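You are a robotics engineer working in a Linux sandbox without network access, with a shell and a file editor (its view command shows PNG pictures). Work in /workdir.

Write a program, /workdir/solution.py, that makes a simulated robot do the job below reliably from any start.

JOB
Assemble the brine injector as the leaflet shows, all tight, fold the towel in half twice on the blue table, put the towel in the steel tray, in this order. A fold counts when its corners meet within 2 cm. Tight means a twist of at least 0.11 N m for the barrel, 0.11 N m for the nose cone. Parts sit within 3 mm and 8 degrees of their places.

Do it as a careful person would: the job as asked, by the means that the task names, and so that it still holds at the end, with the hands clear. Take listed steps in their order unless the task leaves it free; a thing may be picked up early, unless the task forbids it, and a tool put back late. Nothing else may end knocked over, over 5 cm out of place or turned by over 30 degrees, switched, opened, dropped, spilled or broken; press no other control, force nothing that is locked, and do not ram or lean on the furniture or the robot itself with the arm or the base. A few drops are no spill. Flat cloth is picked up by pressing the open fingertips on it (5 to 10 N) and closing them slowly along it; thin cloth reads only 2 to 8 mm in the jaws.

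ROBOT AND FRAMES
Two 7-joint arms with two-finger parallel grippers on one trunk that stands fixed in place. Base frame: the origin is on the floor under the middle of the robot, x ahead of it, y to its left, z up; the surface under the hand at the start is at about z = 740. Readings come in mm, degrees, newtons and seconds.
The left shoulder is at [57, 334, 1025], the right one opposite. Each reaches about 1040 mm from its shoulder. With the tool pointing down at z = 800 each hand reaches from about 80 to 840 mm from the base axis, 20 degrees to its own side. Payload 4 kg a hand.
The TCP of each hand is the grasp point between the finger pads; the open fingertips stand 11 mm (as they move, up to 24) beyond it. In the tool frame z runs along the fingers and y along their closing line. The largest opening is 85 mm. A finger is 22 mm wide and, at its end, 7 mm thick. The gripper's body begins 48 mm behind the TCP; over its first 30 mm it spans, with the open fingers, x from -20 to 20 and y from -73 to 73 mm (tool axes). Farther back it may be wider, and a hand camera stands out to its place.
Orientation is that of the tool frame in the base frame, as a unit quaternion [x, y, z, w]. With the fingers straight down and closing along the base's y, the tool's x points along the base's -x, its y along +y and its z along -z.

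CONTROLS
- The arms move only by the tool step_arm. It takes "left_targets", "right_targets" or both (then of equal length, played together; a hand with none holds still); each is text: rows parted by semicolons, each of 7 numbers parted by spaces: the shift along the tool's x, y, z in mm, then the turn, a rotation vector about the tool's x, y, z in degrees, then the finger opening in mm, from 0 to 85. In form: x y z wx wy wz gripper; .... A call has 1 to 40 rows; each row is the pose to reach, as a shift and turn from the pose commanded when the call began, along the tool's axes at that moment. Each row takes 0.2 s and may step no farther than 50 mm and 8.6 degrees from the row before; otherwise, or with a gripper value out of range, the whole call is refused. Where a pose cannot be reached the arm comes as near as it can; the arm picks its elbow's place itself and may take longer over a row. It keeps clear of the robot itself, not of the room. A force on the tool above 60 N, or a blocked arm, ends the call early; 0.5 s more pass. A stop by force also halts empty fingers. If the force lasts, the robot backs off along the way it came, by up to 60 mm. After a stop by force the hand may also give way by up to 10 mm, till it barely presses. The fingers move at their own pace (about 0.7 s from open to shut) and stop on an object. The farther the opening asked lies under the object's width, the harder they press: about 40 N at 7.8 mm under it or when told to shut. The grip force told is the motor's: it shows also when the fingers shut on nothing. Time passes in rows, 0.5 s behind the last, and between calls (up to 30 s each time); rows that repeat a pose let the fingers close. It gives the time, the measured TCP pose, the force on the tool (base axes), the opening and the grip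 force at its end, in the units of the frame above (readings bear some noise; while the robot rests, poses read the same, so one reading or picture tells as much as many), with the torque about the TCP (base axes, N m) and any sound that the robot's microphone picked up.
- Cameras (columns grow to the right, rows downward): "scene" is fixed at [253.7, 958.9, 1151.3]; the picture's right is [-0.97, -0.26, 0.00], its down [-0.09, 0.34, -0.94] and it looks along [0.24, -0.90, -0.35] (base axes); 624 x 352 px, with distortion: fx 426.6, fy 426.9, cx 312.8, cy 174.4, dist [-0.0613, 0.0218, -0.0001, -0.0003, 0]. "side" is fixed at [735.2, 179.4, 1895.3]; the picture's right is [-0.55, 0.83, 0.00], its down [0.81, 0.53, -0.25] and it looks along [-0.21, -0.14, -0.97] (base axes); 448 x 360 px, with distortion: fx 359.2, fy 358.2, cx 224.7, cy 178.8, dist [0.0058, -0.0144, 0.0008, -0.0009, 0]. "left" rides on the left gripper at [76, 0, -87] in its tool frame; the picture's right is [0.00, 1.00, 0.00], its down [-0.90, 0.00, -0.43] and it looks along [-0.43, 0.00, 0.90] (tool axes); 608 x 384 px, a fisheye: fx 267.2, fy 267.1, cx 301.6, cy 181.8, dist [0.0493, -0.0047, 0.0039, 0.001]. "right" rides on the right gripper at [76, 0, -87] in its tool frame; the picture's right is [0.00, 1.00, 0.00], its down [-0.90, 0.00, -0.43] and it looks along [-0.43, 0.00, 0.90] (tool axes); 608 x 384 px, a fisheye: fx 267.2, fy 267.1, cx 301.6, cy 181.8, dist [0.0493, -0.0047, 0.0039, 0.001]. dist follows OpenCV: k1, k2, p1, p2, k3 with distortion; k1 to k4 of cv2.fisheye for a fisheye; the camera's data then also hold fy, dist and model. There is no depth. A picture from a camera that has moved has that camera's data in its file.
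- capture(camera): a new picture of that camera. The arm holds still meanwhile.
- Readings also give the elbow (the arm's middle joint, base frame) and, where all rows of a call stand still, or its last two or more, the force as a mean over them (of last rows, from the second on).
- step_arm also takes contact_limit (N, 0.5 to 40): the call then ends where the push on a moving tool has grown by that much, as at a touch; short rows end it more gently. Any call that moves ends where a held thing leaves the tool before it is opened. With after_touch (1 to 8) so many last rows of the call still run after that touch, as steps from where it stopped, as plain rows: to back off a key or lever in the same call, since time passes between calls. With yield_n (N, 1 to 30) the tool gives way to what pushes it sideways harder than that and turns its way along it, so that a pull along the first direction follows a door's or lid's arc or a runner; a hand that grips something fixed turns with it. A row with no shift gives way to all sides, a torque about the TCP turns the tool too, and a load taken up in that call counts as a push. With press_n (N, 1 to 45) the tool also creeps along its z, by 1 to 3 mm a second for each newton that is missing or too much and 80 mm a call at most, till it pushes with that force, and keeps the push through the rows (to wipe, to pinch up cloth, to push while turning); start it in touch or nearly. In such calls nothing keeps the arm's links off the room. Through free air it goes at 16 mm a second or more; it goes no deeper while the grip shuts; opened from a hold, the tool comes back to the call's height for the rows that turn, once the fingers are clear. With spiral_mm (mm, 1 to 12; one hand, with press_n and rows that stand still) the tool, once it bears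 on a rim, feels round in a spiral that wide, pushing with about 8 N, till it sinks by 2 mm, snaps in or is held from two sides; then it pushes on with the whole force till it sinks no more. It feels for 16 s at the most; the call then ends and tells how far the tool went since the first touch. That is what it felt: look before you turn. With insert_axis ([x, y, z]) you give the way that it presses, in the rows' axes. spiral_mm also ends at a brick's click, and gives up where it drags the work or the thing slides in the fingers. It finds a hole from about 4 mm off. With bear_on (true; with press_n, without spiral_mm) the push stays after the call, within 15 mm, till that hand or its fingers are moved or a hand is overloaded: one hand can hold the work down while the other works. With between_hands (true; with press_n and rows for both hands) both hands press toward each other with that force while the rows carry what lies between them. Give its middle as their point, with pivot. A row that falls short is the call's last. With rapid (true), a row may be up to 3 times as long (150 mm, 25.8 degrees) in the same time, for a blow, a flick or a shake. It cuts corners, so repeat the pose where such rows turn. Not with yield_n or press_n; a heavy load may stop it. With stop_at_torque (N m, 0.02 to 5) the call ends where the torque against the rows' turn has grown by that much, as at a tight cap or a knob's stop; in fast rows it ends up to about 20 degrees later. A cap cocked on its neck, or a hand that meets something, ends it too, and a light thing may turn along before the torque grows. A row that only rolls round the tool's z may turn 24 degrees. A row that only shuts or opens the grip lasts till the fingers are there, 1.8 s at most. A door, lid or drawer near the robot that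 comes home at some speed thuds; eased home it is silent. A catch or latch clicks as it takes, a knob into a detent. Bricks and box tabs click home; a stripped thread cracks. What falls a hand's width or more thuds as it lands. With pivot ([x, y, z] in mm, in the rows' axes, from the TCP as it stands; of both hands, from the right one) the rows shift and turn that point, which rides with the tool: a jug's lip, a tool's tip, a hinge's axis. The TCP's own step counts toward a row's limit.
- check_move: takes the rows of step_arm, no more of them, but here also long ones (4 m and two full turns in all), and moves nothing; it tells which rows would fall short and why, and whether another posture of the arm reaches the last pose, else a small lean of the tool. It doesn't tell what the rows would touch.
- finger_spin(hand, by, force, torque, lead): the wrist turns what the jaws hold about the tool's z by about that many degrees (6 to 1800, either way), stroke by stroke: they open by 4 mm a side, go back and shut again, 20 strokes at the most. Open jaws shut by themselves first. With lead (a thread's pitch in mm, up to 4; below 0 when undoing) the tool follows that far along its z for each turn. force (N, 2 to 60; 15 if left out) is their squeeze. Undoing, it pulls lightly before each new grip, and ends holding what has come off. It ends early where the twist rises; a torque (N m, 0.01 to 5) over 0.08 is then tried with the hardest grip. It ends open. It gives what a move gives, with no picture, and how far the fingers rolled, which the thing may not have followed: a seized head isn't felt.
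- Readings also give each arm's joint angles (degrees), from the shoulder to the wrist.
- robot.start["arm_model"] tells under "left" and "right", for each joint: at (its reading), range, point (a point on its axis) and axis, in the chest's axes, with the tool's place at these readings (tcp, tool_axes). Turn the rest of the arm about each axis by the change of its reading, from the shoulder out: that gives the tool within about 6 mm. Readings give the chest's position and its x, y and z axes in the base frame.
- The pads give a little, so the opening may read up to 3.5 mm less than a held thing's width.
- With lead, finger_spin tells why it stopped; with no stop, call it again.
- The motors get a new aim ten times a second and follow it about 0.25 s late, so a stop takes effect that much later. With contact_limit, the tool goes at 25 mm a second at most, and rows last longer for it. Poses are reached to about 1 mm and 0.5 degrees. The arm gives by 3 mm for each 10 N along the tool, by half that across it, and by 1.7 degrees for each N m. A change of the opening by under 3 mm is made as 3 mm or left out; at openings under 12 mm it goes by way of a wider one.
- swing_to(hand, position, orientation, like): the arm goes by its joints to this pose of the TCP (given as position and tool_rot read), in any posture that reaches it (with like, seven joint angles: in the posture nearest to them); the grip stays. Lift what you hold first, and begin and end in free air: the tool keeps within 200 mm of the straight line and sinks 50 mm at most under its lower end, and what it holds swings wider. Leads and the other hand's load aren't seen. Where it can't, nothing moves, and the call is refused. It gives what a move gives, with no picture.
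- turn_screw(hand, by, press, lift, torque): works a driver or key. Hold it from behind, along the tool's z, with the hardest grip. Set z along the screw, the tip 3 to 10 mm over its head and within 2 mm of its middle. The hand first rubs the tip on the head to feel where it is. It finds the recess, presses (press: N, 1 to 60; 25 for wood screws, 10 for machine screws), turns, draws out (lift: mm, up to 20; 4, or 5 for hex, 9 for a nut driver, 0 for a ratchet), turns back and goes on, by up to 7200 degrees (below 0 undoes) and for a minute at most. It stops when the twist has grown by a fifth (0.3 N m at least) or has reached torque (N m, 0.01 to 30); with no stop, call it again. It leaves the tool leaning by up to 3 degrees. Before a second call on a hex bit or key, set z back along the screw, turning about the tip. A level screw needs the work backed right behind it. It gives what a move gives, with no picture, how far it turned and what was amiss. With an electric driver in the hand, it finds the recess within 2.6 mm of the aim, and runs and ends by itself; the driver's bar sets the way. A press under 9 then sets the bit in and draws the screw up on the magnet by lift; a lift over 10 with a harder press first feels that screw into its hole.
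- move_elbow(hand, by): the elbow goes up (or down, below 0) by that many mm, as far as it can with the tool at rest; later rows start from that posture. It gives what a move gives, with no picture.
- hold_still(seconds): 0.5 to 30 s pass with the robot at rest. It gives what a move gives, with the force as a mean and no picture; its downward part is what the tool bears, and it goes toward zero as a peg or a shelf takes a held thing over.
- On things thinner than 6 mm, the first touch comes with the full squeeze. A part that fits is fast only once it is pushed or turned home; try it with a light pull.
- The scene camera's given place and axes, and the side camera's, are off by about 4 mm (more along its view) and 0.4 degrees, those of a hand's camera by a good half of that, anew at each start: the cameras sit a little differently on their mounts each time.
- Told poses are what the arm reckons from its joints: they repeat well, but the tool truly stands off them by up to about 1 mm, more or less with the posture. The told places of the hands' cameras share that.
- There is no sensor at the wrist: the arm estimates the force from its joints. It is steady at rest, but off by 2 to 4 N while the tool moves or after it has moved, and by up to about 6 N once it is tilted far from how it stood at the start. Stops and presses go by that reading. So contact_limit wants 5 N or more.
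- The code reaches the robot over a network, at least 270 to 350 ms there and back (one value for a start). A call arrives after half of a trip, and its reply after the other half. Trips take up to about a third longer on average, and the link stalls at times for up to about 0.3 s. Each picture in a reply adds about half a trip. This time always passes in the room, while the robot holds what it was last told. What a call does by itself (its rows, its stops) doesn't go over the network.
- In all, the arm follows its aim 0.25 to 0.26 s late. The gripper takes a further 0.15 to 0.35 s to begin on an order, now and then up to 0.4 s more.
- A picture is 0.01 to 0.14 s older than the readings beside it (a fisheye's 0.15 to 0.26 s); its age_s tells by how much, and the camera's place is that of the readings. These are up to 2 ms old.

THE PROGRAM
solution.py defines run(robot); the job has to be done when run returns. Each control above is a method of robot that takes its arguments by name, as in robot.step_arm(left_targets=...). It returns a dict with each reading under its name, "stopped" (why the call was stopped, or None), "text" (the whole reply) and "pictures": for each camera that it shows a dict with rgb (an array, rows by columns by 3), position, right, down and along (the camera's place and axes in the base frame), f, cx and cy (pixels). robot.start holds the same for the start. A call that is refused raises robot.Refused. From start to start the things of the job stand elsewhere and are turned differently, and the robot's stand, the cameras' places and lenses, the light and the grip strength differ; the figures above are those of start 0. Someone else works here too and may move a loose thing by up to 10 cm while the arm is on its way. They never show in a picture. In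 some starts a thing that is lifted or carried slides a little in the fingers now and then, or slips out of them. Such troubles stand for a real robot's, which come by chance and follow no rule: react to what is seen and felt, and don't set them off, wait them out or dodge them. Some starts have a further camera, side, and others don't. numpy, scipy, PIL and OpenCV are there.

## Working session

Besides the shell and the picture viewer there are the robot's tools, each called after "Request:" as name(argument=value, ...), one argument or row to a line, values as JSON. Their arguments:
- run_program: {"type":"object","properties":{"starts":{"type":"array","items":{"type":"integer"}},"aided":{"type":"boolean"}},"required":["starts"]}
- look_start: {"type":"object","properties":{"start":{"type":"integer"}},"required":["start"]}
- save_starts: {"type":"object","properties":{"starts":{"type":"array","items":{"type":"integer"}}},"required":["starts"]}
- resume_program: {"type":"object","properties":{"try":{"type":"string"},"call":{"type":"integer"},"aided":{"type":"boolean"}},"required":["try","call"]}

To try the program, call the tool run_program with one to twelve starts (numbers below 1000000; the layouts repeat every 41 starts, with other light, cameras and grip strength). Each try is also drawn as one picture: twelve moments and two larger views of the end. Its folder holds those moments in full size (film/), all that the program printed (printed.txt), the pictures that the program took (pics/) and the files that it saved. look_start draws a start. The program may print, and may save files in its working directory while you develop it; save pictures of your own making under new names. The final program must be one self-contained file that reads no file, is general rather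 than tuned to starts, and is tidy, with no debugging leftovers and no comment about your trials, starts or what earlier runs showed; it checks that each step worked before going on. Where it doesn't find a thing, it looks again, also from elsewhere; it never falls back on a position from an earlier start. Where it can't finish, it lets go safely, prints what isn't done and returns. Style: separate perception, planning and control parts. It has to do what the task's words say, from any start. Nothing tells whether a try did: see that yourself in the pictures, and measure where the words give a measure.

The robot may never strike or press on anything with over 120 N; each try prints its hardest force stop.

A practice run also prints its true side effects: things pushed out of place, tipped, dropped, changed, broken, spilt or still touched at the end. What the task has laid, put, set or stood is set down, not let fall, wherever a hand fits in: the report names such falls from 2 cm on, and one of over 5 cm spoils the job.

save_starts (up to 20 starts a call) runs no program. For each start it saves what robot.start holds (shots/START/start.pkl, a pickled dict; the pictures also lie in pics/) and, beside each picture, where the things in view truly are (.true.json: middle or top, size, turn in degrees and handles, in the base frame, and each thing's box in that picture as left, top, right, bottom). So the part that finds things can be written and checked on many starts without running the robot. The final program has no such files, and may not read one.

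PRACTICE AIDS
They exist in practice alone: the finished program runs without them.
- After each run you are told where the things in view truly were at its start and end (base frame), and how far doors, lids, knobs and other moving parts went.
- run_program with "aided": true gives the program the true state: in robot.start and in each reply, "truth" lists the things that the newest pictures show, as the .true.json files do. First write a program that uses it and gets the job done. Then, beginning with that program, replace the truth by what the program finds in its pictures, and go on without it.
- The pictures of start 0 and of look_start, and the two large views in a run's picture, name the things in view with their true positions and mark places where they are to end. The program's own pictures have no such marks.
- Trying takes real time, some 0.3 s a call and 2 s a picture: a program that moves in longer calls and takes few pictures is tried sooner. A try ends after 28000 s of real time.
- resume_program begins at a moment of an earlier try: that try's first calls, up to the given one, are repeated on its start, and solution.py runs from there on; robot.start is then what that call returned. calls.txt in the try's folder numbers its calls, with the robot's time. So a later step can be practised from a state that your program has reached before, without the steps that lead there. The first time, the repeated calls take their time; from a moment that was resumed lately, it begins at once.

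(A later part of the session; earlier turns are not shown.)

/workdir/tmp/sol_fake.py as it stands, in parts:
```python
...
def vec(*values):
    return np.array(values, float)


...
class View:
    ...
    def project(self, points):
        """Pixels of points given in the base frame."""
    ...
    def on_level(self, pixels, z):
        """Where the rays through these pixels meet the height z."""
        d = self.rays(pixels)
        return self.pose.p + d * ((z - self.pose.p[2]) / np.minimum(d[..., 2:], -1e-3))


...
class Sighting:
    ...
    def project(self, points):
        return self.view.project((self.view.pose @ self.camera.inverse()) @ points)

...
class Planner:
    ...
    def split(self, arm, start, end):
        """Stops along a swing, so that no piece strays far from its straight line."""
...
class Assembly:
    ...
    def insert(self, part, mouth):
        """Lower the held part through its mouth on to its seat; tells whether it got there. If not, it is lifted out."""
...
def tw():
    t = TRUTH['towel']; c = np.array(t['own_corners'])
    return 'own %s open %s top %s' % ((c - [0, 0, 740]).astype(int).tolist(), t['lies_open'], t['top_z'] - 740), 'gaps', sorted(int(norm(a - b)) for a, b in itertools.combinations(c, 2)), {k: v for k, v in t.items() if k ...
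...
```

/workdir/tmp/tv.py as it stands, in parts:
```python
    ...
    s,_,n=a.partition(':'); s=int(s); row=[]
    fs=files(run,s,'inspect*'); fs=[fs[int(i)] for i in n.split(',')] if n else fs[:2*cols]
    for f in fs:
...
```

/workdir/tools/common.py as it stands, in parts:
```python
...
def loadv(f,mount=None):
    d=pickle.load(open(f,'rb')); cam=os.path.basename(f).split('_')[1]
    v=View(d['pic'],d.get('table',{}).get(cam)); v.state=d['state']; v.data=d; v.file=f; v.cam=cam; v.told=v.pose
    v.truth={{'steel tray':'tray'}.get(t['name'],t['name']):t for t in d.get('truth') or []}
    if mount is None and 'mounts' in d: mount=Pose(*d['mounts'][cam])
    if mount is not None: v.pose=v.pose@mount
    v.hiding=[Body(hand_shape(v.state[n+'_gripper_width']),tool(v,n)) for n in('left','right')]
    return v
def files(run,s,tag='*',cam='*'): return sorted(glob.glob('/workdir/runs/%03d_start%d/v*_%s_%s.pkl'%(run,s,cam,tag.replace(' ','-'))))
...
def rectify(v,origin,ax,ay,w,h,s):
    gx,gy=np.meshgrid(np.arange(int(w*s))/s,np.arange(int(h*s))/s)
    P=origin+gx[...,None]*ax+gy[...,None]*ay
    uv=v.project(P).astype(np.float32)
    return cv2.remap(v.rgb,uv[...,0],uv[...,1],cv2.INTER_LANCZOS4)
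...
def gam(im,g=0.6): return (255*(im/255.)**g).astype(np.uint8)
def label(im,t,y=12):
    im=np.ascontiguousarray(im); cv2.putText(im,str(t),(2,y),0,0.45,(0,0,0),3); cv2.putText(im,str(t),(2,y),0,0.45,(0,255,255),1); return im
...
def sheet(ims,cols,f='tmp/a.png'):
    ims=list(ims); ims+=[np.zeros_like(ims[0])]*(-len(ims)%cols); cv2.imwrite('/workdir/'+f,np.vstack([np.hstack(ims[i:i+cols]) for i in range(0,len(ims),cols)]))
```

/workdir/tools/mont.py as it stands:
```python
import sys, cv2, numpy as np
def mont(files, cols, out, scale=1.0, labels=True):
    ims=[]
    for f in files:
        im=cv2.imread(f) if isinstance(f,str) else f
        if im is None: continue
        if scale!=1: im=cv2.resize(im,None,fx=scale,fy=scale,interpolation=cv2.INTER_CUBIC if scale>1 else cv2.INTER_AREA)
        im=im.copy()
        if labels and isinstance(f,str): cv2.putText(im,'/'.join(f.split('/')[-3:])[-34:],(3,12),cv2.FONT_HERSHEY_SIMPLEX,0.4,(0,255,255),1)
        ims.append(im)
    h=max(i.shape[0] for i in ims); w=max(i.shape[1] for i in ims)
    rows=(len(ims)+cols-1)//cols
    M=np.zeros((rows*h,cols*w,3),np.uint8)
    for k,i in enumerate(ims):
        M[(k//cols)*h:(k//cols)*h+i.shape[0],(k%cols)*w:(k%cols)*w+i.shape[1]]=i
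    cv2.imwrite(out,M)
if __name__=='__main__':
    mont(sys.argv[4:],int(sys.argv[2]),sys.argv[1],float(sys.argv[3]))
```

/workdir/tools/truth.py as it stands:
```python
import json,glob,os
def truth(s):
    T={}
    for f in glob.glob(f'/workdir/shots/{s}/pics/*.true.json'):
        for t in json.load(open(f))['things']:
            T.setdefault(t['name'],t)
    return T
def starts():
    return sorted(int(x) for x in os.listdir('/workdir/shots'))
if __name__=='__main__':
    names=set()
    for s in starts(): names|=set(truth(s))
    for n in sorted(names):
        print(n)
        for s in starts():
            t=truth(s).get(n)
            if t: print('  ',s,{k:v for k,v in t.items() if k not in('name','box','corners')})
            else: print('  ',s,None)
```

View /workdir/tmp/a.png

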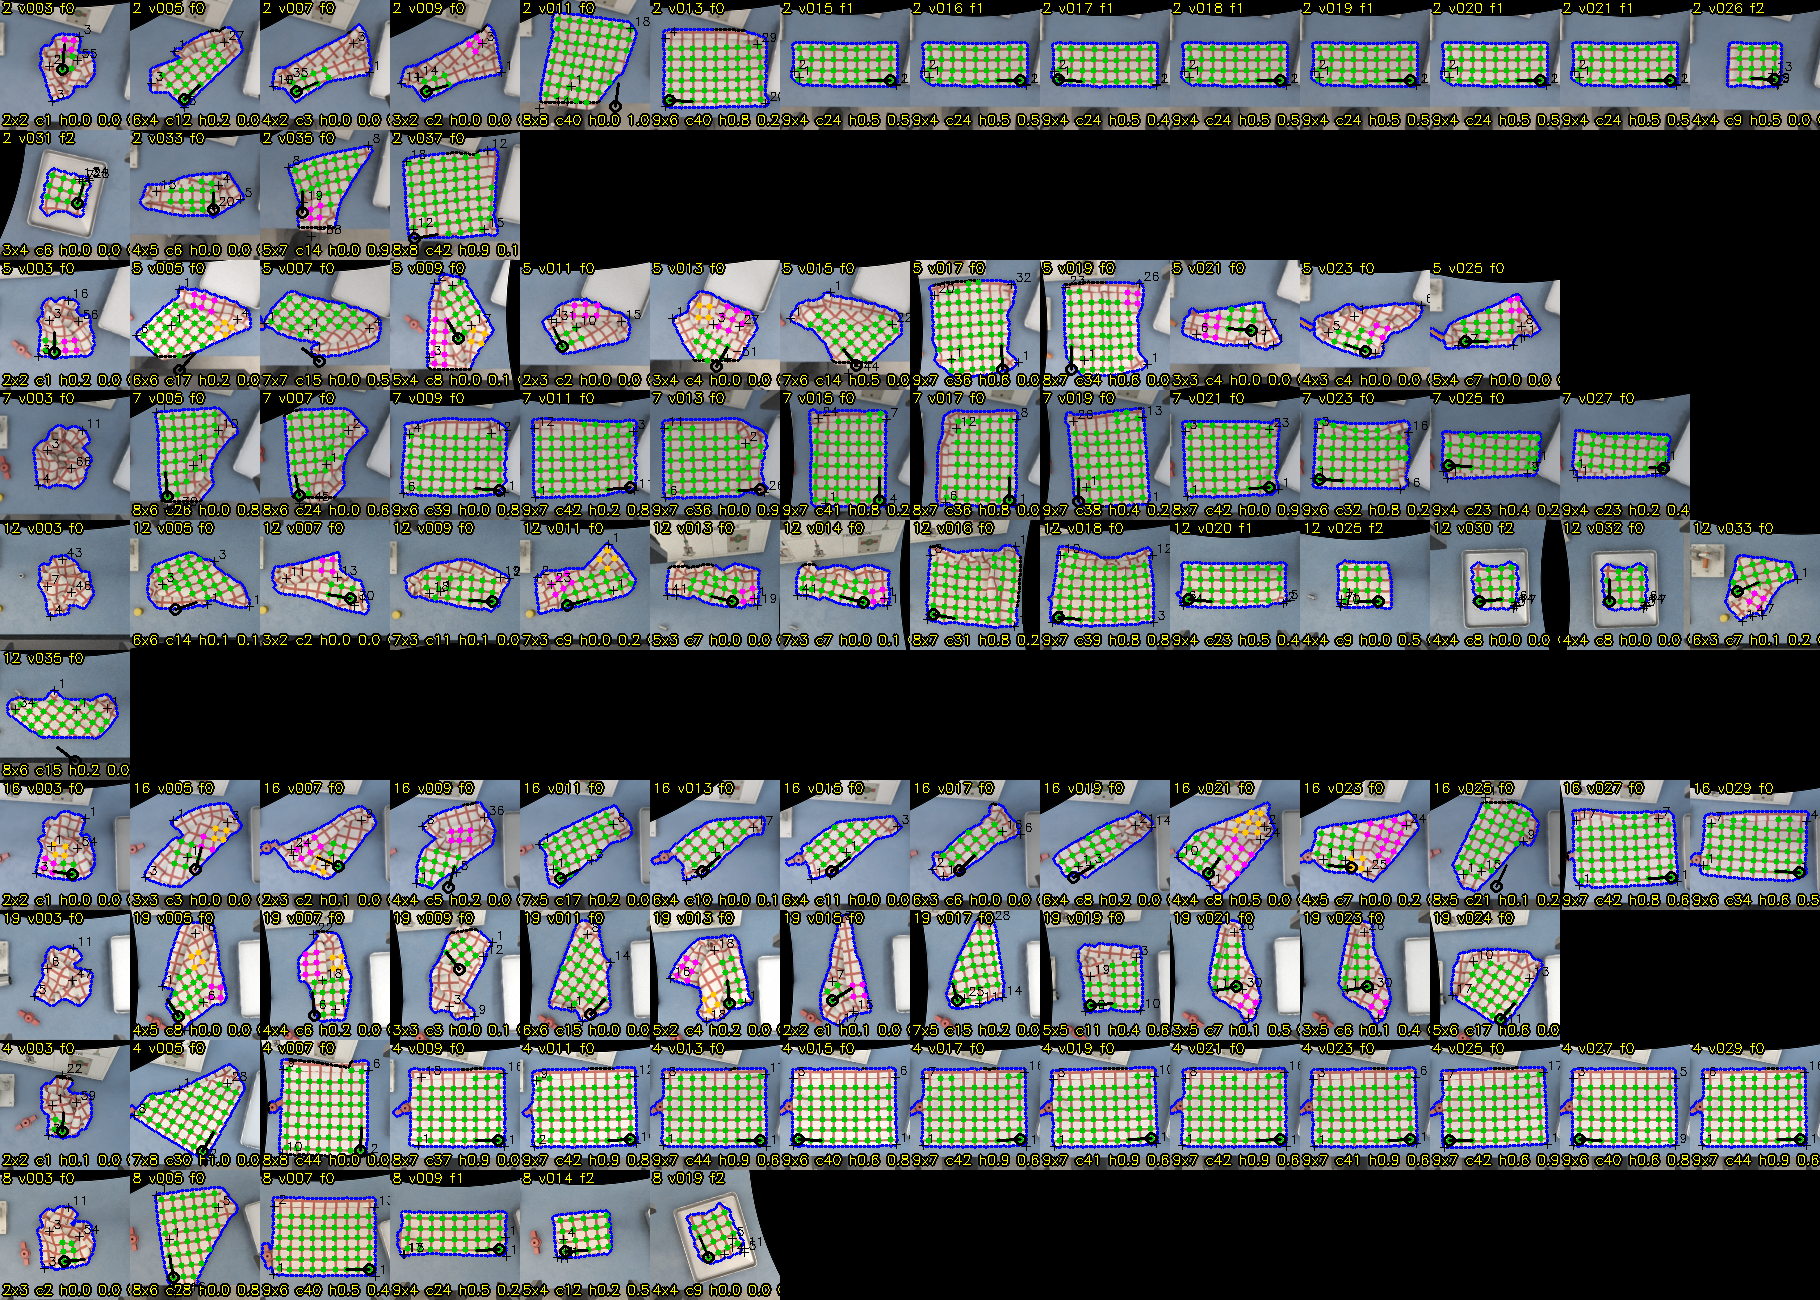

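```bash
cd /workdir && cat > tmp/tv4.py <<'EOF'
import sys; sys.path.insert(0,'tools')
from common import *
ims=[]; size=int(os.environ.get('S',390)); cols=int(os.environ.get('C',4)); half=int(os.environ.get('H',215))
for a in sys.argv[1:]:
    run,s,n=a.split(':'); fs=files(int(run),int(s),'inspect*')
    for f in [fs[int(i)] for i in n.split(',')]:
        v=loadv(f); t=v.truth['towel']; c=np.array(t['centre']); k=size/(2*half)
        im=np.ascontiguousarray(gam(rectify(v,vec(c[0]+half,c[1]+half,742),-Y,-X,2*half,2*half,k),0.9)[:size,:size,::-1])
        q=lambda p:(int((c[1]+half-p[1])*k),int((c[0]+half-p[0])*k))
        for i,p in enumerate(t['own_corners']):
            pp=v.on_level(v.project(np.array(p,float)),742); cv2.circle(im,q(pp),4,(0,0,0),1); cv2.putText(im,'%s%d'%('ABCD'[i],p[2]-740),(q(pp)[0]+5,q(pp)[1]-4),0,0.45,(0,0,0))
        ims.append(label(im,'%s:%s %s'%(run,s,os.path.basename(f)[:4])))
sheet(ims,cols)
EOF
rm -f tmp/a.png; python tmp/tv4.py 13:7:3,4,5,6,7,8,9,10 13:8:2,3,4,5
```

```text
(no output)
```

View /workdir/tmp/a.png

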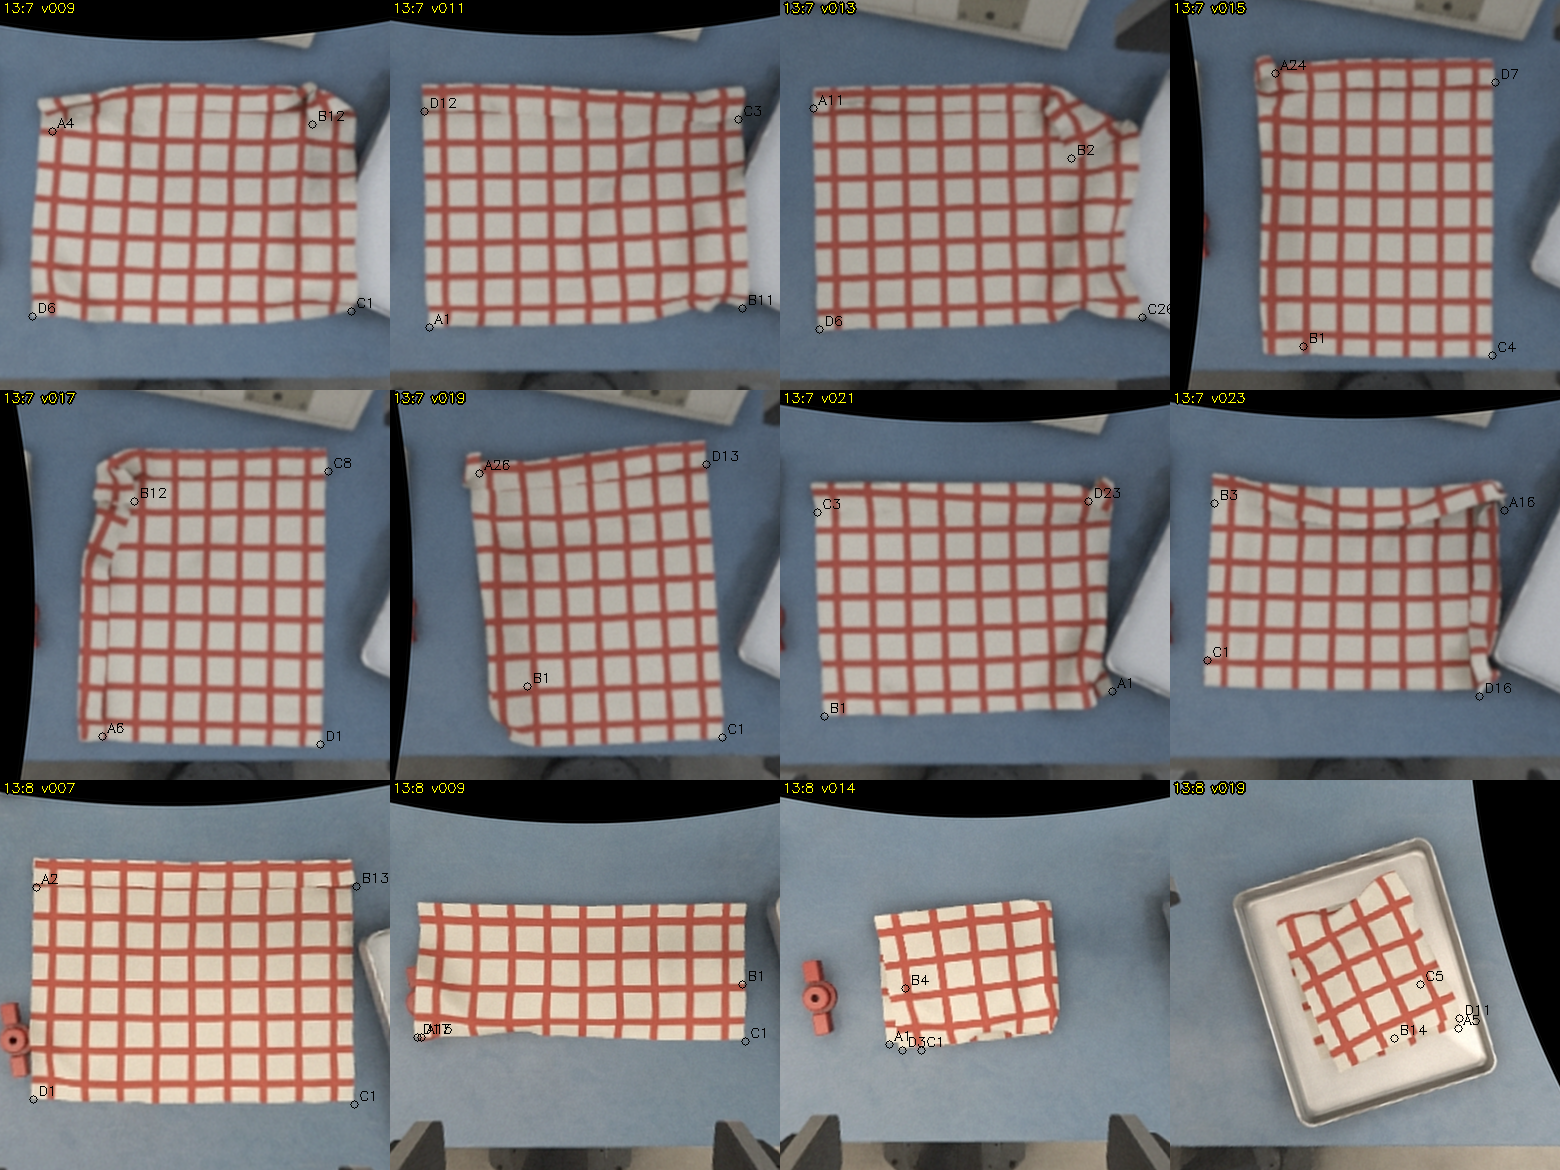

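```bash
cd /workdir && wc -l src/* && ls runs | tail -20 && cat tools/build.sh
```

```text
   101 src/a_geom.py
    85 src/b_kin.py
   100 src/c_shapes.py
   112 src/c_things.py
   157 src/d_view.py
   183 src/e_fit.py
   125 src/f_furniture.py
   252 src/g_parts.py
   181 src/g_towel.py
   286 src/h_plan.py
   308 src/h_plan2.py
   236 src/h_plan3.py
   216 src/i_control.py
   174 src/j_scout.py
   301 src/k_assembly.py
   119 src/l_towel.py
    19 src/m_job.py
  2955 total
011_start2
011_start20
011_start4
011_start5
011_start7
011_start8
011_start9
012_start40
013_start12
013_start16
013_start17
013_start19
013_start2
013_start20
013_start28
013_start31
013_start4
013_start5
013_start7
013_start8
#!/bin/sh
cd /workdir
if [ -n "$1" ]; then cat src/*.py exp/dbg.py "$@" > solution.py; else cat src/*.py > solution.py; fi
python -m py_compile solution.py && wc -l solution.py
```

```bash
cd /workdir && cat src/h_plan3.py
```

```text
# ---------------------------------------------------------------------------
# Planning: how to handle the towel
# ---------------------------------------------------------------------------

ASIDE = 22.0  # of a nip from the cloth's edge, across the closing line
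SWEEPS = [42.0, 80.0, 80.0]  # the opening from which the fingers gather the cloth, by the number of folds in it
LEANS = [0.0, 20.0, 20.0]  # of the hand as it lays the gathered cloth down


@dataclasses.dataclass
class Nip:
    """Where the fingertips hold the cloth. They close along the outward direction; the hand leans that way."""

    point: np.ndarray
    outward: np.ndarray
    lean: float = 0.0

    def tool(self, side, pitch):
        R = turn(np.cross(Z, self.outward), self.lean) @ down(bearing(self.outward) + 90 * side, pitch)
        return Pose(self.point - fingertip(0) * R[:, 2] + 11 * abs(math.sin(math.radians(pitch))) * Z, R)


def front_of(nips):
    return nips[0].outward if len(nips) == 1 else unit(np.cross(nips[1].point - nips[0].point, Z))


def abreast(middle, outward, span, lean=0.0, count=2):
    """Nips side by side, from the right to the left of the outward direction."""
    return [Nip(middle + k * span * np.cross(Z, outward), outward, lean) for k in ((-0.5, 0.5) if count == 2 else (0,))]


@dataclasses.dataclass
class Handling:
    """The stages, each a list of nips, through which the cloth is taken."""

    stages: list
    cost: float
    folded: tuple = ()  # if it makes a fold: the length of the spine, and the depth from there to the open edge


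@dataclasses.dataclass
class Course:
    """One hand's share in handling the cloth: a pose above the first nip, one for each stage, and one drawn back."""

    arm: Arm
    poses: list
    way: list  # the same in shorter steps, each with its joint angles and the room that the arm takes up
    joints: np.ndarray
    cost: float
    bulk: np.ndarray


def courses_for(planner, arm, nips, opening, counts):
    """The ways in which one arm can pinch the cloth at the first of these nips and take it through the others."""
    courses, rise = [], level_under(nips[0].point, planner.things) - TABLE_Z
    nips = [dataclasses.replace(nips[0], point=nips[0].point + (rise + 6 * (rise > 0)) * Z), *nips[1:]]
    for side, pitch in itertools.product((1, -1), (0, 14, -14, 26)):
        poses = [nip.tool(side, pitch) for nip in nips]
        poses = [poses[0].shifted(70 * Z), *poses, poses[-1] @ Pose(-55 * Z)]
        way = [poses[0], *through(poses, counts)]
        joints, strain = planner.posture(arm, way)
        if joints is None:
            continue
        balls = [placed_at(hand_balls(width), part) for width, part in ((opening, way[:counts[0] + 1]), (20, way[counts[0]:]))]
        room = min(gaps(b, planner.obstacles("table", "towel"), 25).min() for b in balls)
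        if room > 5:
            cost = strain + abs(pitch) / 14 + 4 * shortfall(room, 25) + np.abs(joints[0] - arm.joints).max() / 150
            courses.append(Course(arm, poses, way, joints, cost, arm.bulk(way, joints, 20)))
    return courses


def plan_handling(planner, options, opening):
    """The cheapest of these handlings that the arms can do, and its courses, one for each nip."""
    best, least, patience = (None, None), np.inf, 10
    for option in sorted(options, key=lambda option: option.cost):
        patience -= least < np.inf
        if option.cost >= least - 2 or not patience:
            break
        hands = list(zip(*option.stages))
        counts = [2, *paces([[nip.tool(1, 0) for nip in nips] for nips in hands], 60, 20), 1]
        for arms in itertools.permutations(planner.arms, len(hands)):
            for courses in itertools.product(*(courses_for(planner, *pair, opening, counts) for pair in zip(arms, hands))):
                total = option.cost + sum(course.cost for course in courses)
                if total < least and len(courses) == 2:
                    room = apart(courses[0].bulk, courses[1].bulk).min()
                    total += 4 * shortfall(room, 45) if room > 12 else np.inf
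                if total < least:
                    best, least = (option, courses), total
    return best


class Floor:
    """How unwelcome the towel is at each spot of the table's front part."""

    STEP = 6.0

    def __init__(self, things):
        self.table, self.stand = things["table top"].pose, things["stand"].pose.p
        self.spots = np.stack(np.meshgrid(*(np.arange(*ends, self.STEP) for ends in ((-540, 300), (-600, 500))), [0], indexing="ij"), -1)[:, :, 0]
        self.brink, self.crowd = 2 * shortfall(np.maximum(self.spots[..., 0] + 365, 0), 45), 0.0
        for name, weight, margin in (("stand", 6, 45), ("leaflet", 1.5, 30), ("tray", 1, 20), ("board", 1, 20)):
            corners = self.table.inverse() @ (things[name].pose @ things[name].shape.vertices) - self.spots[0, 0]
            free = cv2.fillConvexPoly(np.ones(self.brink.shape, np.uint8), cv2.convexHull(np.int32(corners[:, 1::-1] / self.STEP)), 0)
            self.crowd += weight * shortfall(self.STEP * np.float64(cv2.distanceTransform(free, cv2.DIST_L2, 5)), margin)
        self.home = np.zeros(3)
        self.place = functools.cache(self.place)
        self.home = self.place(0, 300, 360, 0, 0)[0]

    def place(self, yaw, length, width, slip, pull=1.0):
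        """The middle of the best place for a rectangle that is drawn this way, the last of it along the table, and its cost."""
        offsets = lattice(*[np.arange(-60, 61) * self.STEP] * 2, [0]) @ self.table.R.T
        along, across = offsets @ heading(yaw), np.abs(offsets @ heading(yaw + 90)) < width / 2
        lying, swept = across & (np.abs(along) < length / 2), across & (np.abs(along + slip / 2) < (length + slip) / 2)
        cost = sum(cv2.filter2D(layer, -1, np.float64(weights.reshape(121, 121)), borderType=cv2.BORDER_REPLICATE)
                   for layer, weights in ((self.crowd, swept), (self.brink, 0.9 * lying + 0.1 * swept))) * self.STEP ** 2 / 2500
        spots = self.table @ self.spots
        cost += pull * (np.linalg.norm(spots - self.home, axis=-1) / 100) ** 2
        cost += (np.maximum(spots[..., 0] + offsets[swept, 0].max() - 680, 0) / 50) ** 2
        cost += (np.maximum(220 - spots[..., 0] - offsets[swept, 0].min(), 0) / 30) ** 2
        cost[(self.spots[..., 0] > -80) | (np.abs(self.spots[..., 1]) > 200)] = np.inf
        best = np.unravel_index(cost.argmin(), cost.shape)
        return spots[best], float(cost[best])


def hang_and_draw(nips, span, drop, way, end, slip, leans, clearance):
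    """The stages of lifting the cloth by these nips till it hangs free (by drop), then drawing it out this way to the end."""
    outward = front_of(nips)
    middle, top = np.mean([nip.point for nip in nips], axis=0), end - (drop + slip) * way + drop * Z
    early = min(max(drop - 190, 0) / 220, 0.5)
    hanging = middle + early * (top - middle) * [1, 1, 0] + ((1 - early / 4) * drop + clearance) * Z
    stages = [(hanging, turn(Z, early * wrap(bearing(way) - bearing(outward))) @ outward, 0), (top + clearance * Z, way, leans[0]),
              (top + 12 * Z, way, leans[0]), (end + 10 * Z, way, leans[1])]
    return [nips, [Nip(nip.point + 40 * Z, nip.outward) for nip in nips],
            *(abreast(point, direction, span, lean, len(nips)) for point, direction, lean in stages)]


def layings(floor, nips, span, drop, width, cost, folds=0, folded=()):
    """Options for laying the cloth out anew on the table, with the outward side of the nips ahead."""
    options, length = [], 20 * round((drop + SWEEPS[folds]) / 20)
    for way, share in itertools.product(map(heading, range(0, 360, 30)), (0.3, 0.15)):
        middle, crowding = floor.place(bearing(way), length, width, share * length)
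        end = middle + way * (drop / 2 - SWEEPS[folds] / 5)
        for lean in (0, 30, 55)[:1 + (drop > 200) + (drop > 300)]:
            stages = hang_and_draw(nips, span, drop, way, end, share * length, (lean, LEANS[folds]), 20 if drop > 380 else 35)
            track = np.array([[nip.point for nip in stage] for stage in stages])
            track = np.linspace(track[:-1], track[1:], 5)
            swing = angle_between(front_of(nips), way)
            nearness = shortfall(np.linalg.norm((track - floor.stand)[..., :2], axis=-1).min() - 60, 80)
            askew = abs(way[0] * way[1]) * (8 if len(nips) > 1 and drop > 200 else 2)
            options.append(Handling(stages, cost + crowding + askew + (swing + lean) / 60 + 10 * nearness + 0.45 / share - 1.5, folded))
    return options


def turned_round(nips):
    return [Nip(nip.point, -nip.outward) for nip in nips[::-1]]


def nips_on(weave, axis, across, ends):
    """Nips at the two ends of a line along an axis of the weave; their outward side is that of the higher places."""
    frames = [weave.frame(np.roll((along, across), axis)) for along in ends]
    nips = [Nip(vec(*frame[0, :2], TABLE_Z), unit(frame[2 - axis])) for frame in frames]
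    return nips if np.cross(nips[1].point - nips[0].point, Z) @ nips[0].outward > 0 else nips[::-1]


def stretchings(floor, outline):
    """Options for lifting the towel by a long line of its weave, a hem at best. It is turned over as it is laid."""
    lines = []
    for weave, axis, end in itertools.product(outline.weaves, (0, 1), (0, 1)):
        size = TOWEL if len(weave.cells) > 20 else np.roll(vec(*TOWEL[::-1]), axis)
        for across, first, last in weave.strips(axis):
            inside, missing = abs(across - end * weave.last[1 - axis]) - 0.5, STRIPES[axis] - 1 - (last - first)
            hem = min(weave.hems[1 - axis, end] * STRIPES[axis] / (last - first), 1) if inside < 1 else 0
            nips = nips_on(weave, axis, across + (end - 0.5) / 2, (first + 0.08, last - 0.08))
            drop = math.hypot(size[1 - axis] - (inside + 0.75) * CELL.min() - SWEEPS[0] / 2, ASIDE + missing * CELL[axis])
            if last - first > 2 and inside < weave.last[1 - axis] / 2:
                lines.append((16 + 3.2 * missing + 8 * (1 - hem) + 1.5 * inside, nips if end else turned_round(nips),
                              0.99 * (last - first - 0.16) * size[axis] / STRIPES[axis], min(drop, 400), TOWEL[axis] + 20))
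    return [option for cost, nips, *rest in sorted(lines, key=lambda line: line[0])[:5]
            for option in layings(floor, turned_round(nips), *rest, cost) + layings(floor, nips, *rest, cost + 8)]


def shakings_out(floor, outline):
    """Options for lifting the towel by one of its corners, which opens a heap."""
    return [option for likeness, point, inward in outline.corners()[:4]
            for option in layings(floor, [Nip(vec(*point[:2], TABLE_Z) + 36 * inward, inward)], 0, 405, 250, 43 - 25 * likeness)]


def halvings(floor, nips, spine, depth, cost, folds):
    """Options for folding the cloth along the line through two nips, by lifting it there and laying it down doubled."""
    span, drop = 0.995 * (spine - 2 * ASIDE), depth - SWEEPS[folds] / 2
    return [option for pair in (nips, turned_round(nips))
            for option in layings(floor, pair, span, drop, spine + 20, cost, folds, (spine, depth))]


def first_folds(floor, outline, drawn):
    """The middle line is found by counting stripes from a hem. The edge by which the towel was drawn may be turned in."""
    options = []
    for weave, axis in itertools.product(outline.weaves[:1], (0, 1)):
        hidden, step = (STRIPES - 1 - weave.last)[1 - axis], unit(weave.frame(weave.last / 2)[2 - axis])
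        hems = weave.hems[1 - axis] + vec(0.25, -0.25) * (step @ drawn)
        across = (STRIPES[1 - axis] - 1) / 2 - hidden * hems.argmax()
        ends = ASIDE / CELL[axis] - 0.5, STRIPES[axis] - 0.5 - ASIDE / CELL[axis]
        seen = all(np.abs(weave.cells - np.roll((along, across), axis)).max(1).min() < 0.6 for along in ends)
        sure = hidden == 0 or 0 < hidden < 3 and np.ptp(hems) > 0.35 and hems.max() > 0.7
        if seen and sure and weave.last[axis] == STRIPES[axis] - 1 and np.ptp(outline.points @ step) > TOWEL[1 - axis] - 50:
            rows = STRIPES[1 - axis] - 1 - (hidden > 0) - (hidden > 0)
            cost = 1.2 * max(rows * weave.last[axis] - len(weave.cells), 0) + 8 * (2 - weave.hems[axis].sum()) - 5 * axis
            options += halvings(floor, nips_on(weave, axis, across, ends), TOWEL[axis], TOWEL[1 - axis] / 2, cost, 0)
    return options


def nips_by_spine(outline, spine, folds, span=0.0):
    """Nips behind that edge of the folded towel which faces this way, and how far the cloth would hang from them."""
    pose, *sizes, _ = outline.rectangle()
    outward, size = max(((sign * pose.R[:, i], size) for i, size in enumerate(sizes) for sign in (1, -1)),
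                        key=lambda side: side[0] @ spine)
    inset = SWEEPS[folds] / 2 + 10
    return abreast(pose.p + (size / 2 - inset) * outward, outward, span, 0, 1 + (span > 0)), size - inset - SWEEPS[folds] / 2


def second_folds(floor, outline, spine, sizes):
    """Options for the second fold; the last resort is to lay the towel elsewhere by the spine of its first."""
    pose, (length, width) = outline.rectangle()[0], sizes
    nips, drop = nips_by_spine(outline, spine, 1, length - 2 * ASIDE)
    return (halvings(floor, abreast(pose.p, pose.R[:, 0], width - 2 * ASIDE), width, length / 2, 0, 1)
            + layings(floor, nips, length - 2 * ASIDE, drop, length + 20, 25, 1))


def stowings(tray, outline, spine):
    """Options for drawing the folded towel into the tray by the spine of its last fold."""
    nips, drop = nips_by_spine(outline, spine, 2)
    ways = [(sign * tray.pose.R[:, i], 3.0 * i) for i in (0, 1) for sign in (1, -1)]
    return [Handling(hang_and_draw(nips, 0, drop, way, tray.pose.p + (drop / 2 - 15) * way + 8 * Z, 30, (0, LEANS[2]), 60),
                     cost + angle_between(nips[0].outward, way) / 60) for way, cost in ways]
```

```bash
cd /workdir && cat src/l_towel.py src/m_job.py
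```

```text
# ---------------------------------------------------------------------------
# Control: the towel
# ---------------------------------------------------------------------------

class TowelWork:
    """Spreads, folds and stows the towel, all by one means: pinch it up, let it hang, and draw it out flat."""

    PRESSES, RELEASES = [7, 10, 10], [32, 32, 80]  # by the number of folds made

    def __init__(self, rig, scout):
        self.rig, self.scout, self.floor = rig, scout, Floor(rig.things)
        self.spot, self.long = rig.things["towel"].pose.p, Y
        self.folds, self.spine, self.wary, self.setbacks, self.thickness = [], X, True, 0, 0.0

    def run(self):
        for attempt in range(24):
            try:
                if self.advance(min(max(attempt - 6, 0) + 3 * self.setbacks, 8)):
                    return
            except Trouble as trouble:
                print(f"At the towel: {trouble}")
                self.setbacks += 1
                self.rig.let_go()
        raise Failure("the towel could not be folded and stowed")

    def advance(self, variety):
        """Look at the towel and do what it needs next; tells whether nothing was left to do."""
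        things = self.rig.things
        if len(self.folds) == 2:
            self.scout.find_again("tray", find_tray)
        outline = self.inspect()
        if self.folds and not outline.shows_fold(*self.folds[-1]):
            self.folds = []
        if len(self.folds) == 2 and outline.lies_in(things["tray"]):
            return True
        if len(self.folds) == 2:
            options = stowings(things["tray"], outline, self.spine)
        elif self.folds:
            options = second_folds(self.floor, outline, self.spine, self.folds[0])
        else:
            options = first_folds(self.floor, outline, self.spine) + stretchings(self.floor, outline) + shakings_out(self.floor, outline)
        for option in options:
            option.cost += variety * self.rig.chance.random()
        done = self.handle(options, outline)
        if done and done.folded:
            self.folds.append(done.folded)
        return False

    def inspect(self):
        """The towel's outline, seen from above."""
        rig = self.rig
        for distance in (380 if self.folds else 460, 460, 500, 540):
            angles = lattice(range(0, 360, 15), (-10, 0, 10, -25))
            poses = [viewpoint(self.spot, distance, down(bearing(self.long) + 90 + yaw, pitch), 15) for yaw, pitch in angles]
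            costs = np.abs(angles[:, 1] + 10) / 10 + np.abs(wrap(angles[:, 0], 90)) / 10 + np.abs(wrap(angles[:, 0], 180)) / 30
            rig.lead(rig.right, rig.choices(rig.right, poses, costs), 85, rig.aside(rig.left, self.spot))
            outline = Outline(rig.look(rig.right), rig.things, self.spot)
            rig.things["towel"] = outline.body(45) if outline.area else self.scout.hunt_towel()
            shift, self.spot = norm(rig.things["towel"].pose.p - self.spot), rig.things["towel"].pose.p
            if outline.area and (shift < 90 or outline.free.mean() > 0.95):
                return outline
        raise Trouble("the towel is not to be seen in full")

    def handle(self, options, outline):
        """Carry out the best of these options; returns it if the cloth was held to the end."""
        rig, opening = self.rig, min(SWEEPS[len(self.folds)] + 12 * self.setbacks, 85)
        option, courses = plan_handling(rig.planner, options, opening)
        if courses is None:
            raise Trouble("the hands can't get at the towel")
        stages, arms = option.stages, [course.arm for course in courses]
        if len(courses) == 1:
            stops, idle = list(zip(courses[0].way, courses[0].joints)), rig.other(arms[0])
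            nearest = max((pose.p for pose in courses[0].way), key=lambda point: idle.kinematics.outward * point[1])
            rig.lead(arms[0], stops[:1], opening, rig.aside(idle, nearest), stops[::3])
        elif not rig.travel_both({c.arm: (c.poses[0], c.joints[0]) for c in courses}, dict.fromkeys(arms, opening)):
            raise Trouble("the arms are in each other's way")
        if self.wary and (outline.likeness_near(stages[0][-1].point, rig.look(arms[-1])) or 1) < 0.45:
            self.wary = False
            return None
        self.wary = True
        held = self.pinch(courses, opening) and self.lay(courses)
        rig.follow({arm: [arm.pose @ Pose(-55 * Z)] for arm in arms}, step=12)
        self.setbacks = 0 if held else self.setbacks + 1
        if held:
            self.spine, drop = front_of(stages[-1]), stages[-2][0].point[2] - TABLE_Z
            self.spot = vec(*np.mean([nip.point for nip in stages[-1]], axis=0)[:2], TABLE_Z) - (drop / 2 - 15) * self.spine
            self.long = self.spine if drop > norm(stages[-1][0].point - stages[-1][-1].point) + 20 else np.cross(Z, self.spine)
        return option if held else None

    def pinch(self, courses, opening):
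        """Gather the cloth up between the fingers and lift it a little. Unless all its layers come up, smooth it out again."""
        rig, widths = self.rig, np.linspace(opening, 0, round(opening / 6) + 1)
        starts = {c.arm: c.poses[1].shifted((fingertip(opening) - 13) * Z) for c in courses}
        rig.follow({arm: [pose] for arm, pose in starts.items()}, step=15, rest=0)
        rig.play({arm: [(pose, width) for width in (*[opening] * 8, *widths, 0)] for arm, pose in starts.items()},
                 press_n=self.PRESSES[len(self.folds)])
        pressed = {arm: arm.pose for arm in starts}
        if self.draw(courses, slice(2, 3), 12):
            self.thickness = self.thickness if self.folds else min(arm.width for arm in starts)
            return True
        rig.follow({arm: [pose.shifted(4 * Z)] for arm, pose in pressed.items()}, step=10, rest=0)
        rig.play({arm: [(arm.aim, width) for width in (0, 0, *widths[-3::-1])] for arm in starts}, press_n=5)
        return False

    def lay(self, courses):
        """Let the cloth hang, draw it out and open the fingers; tells whether they held it to the end."""
        rig, arms = self.rig, [course.arm for course in courses]
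        held = self.draw(courses, slice(3, 5), 25) and self.draw(courses, slice(5, -1), 18)
        if not held:
            rig.follow({arm: [arm.pose.shifted((TABLE_Z + 45 - arm.pose.p[2]) * Z)] for arm in arms}, step=20, contact_limit=8)
        rig.play({arm: [(arm.aim, width) for width in range(16, self.RELEASES[len(self.folds)] + 1, 16)] for arm in arms})
        return held

    def draw(self, courses, stages, step):
        """Run through some stages; tells whether each hand still has the cloth, and more than one layer of a folded one."""
        stopped = self.rig.follow({course.arm: course.poses[stages] for course in courses}, step=step)
        return not stopped and min(course.arm.width for course in courses) > (1.25 * self.thickness if self.folds else 0.9)


# ---------------------------------------------------------------------------
# The job
# ---------------------------------------------------------------------------

def run(robot):
    rig = Rig(robot)
    scout = Scout(rig)
    undone = ["assemble the injector", "fold the towel twice and put it in the tray"]
    try:
        scout.survey()
        Assembly(rig, scout).run()
        undone.pop(0)
        TowelWork(rig, scout).run()
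        print("The injector is assembled, and the folded towel lies in the tray.")
    except Exception as failure:
        print(f"Not done: {'; '.join(undone)} ({failure}).")
    rig.let_go()
```

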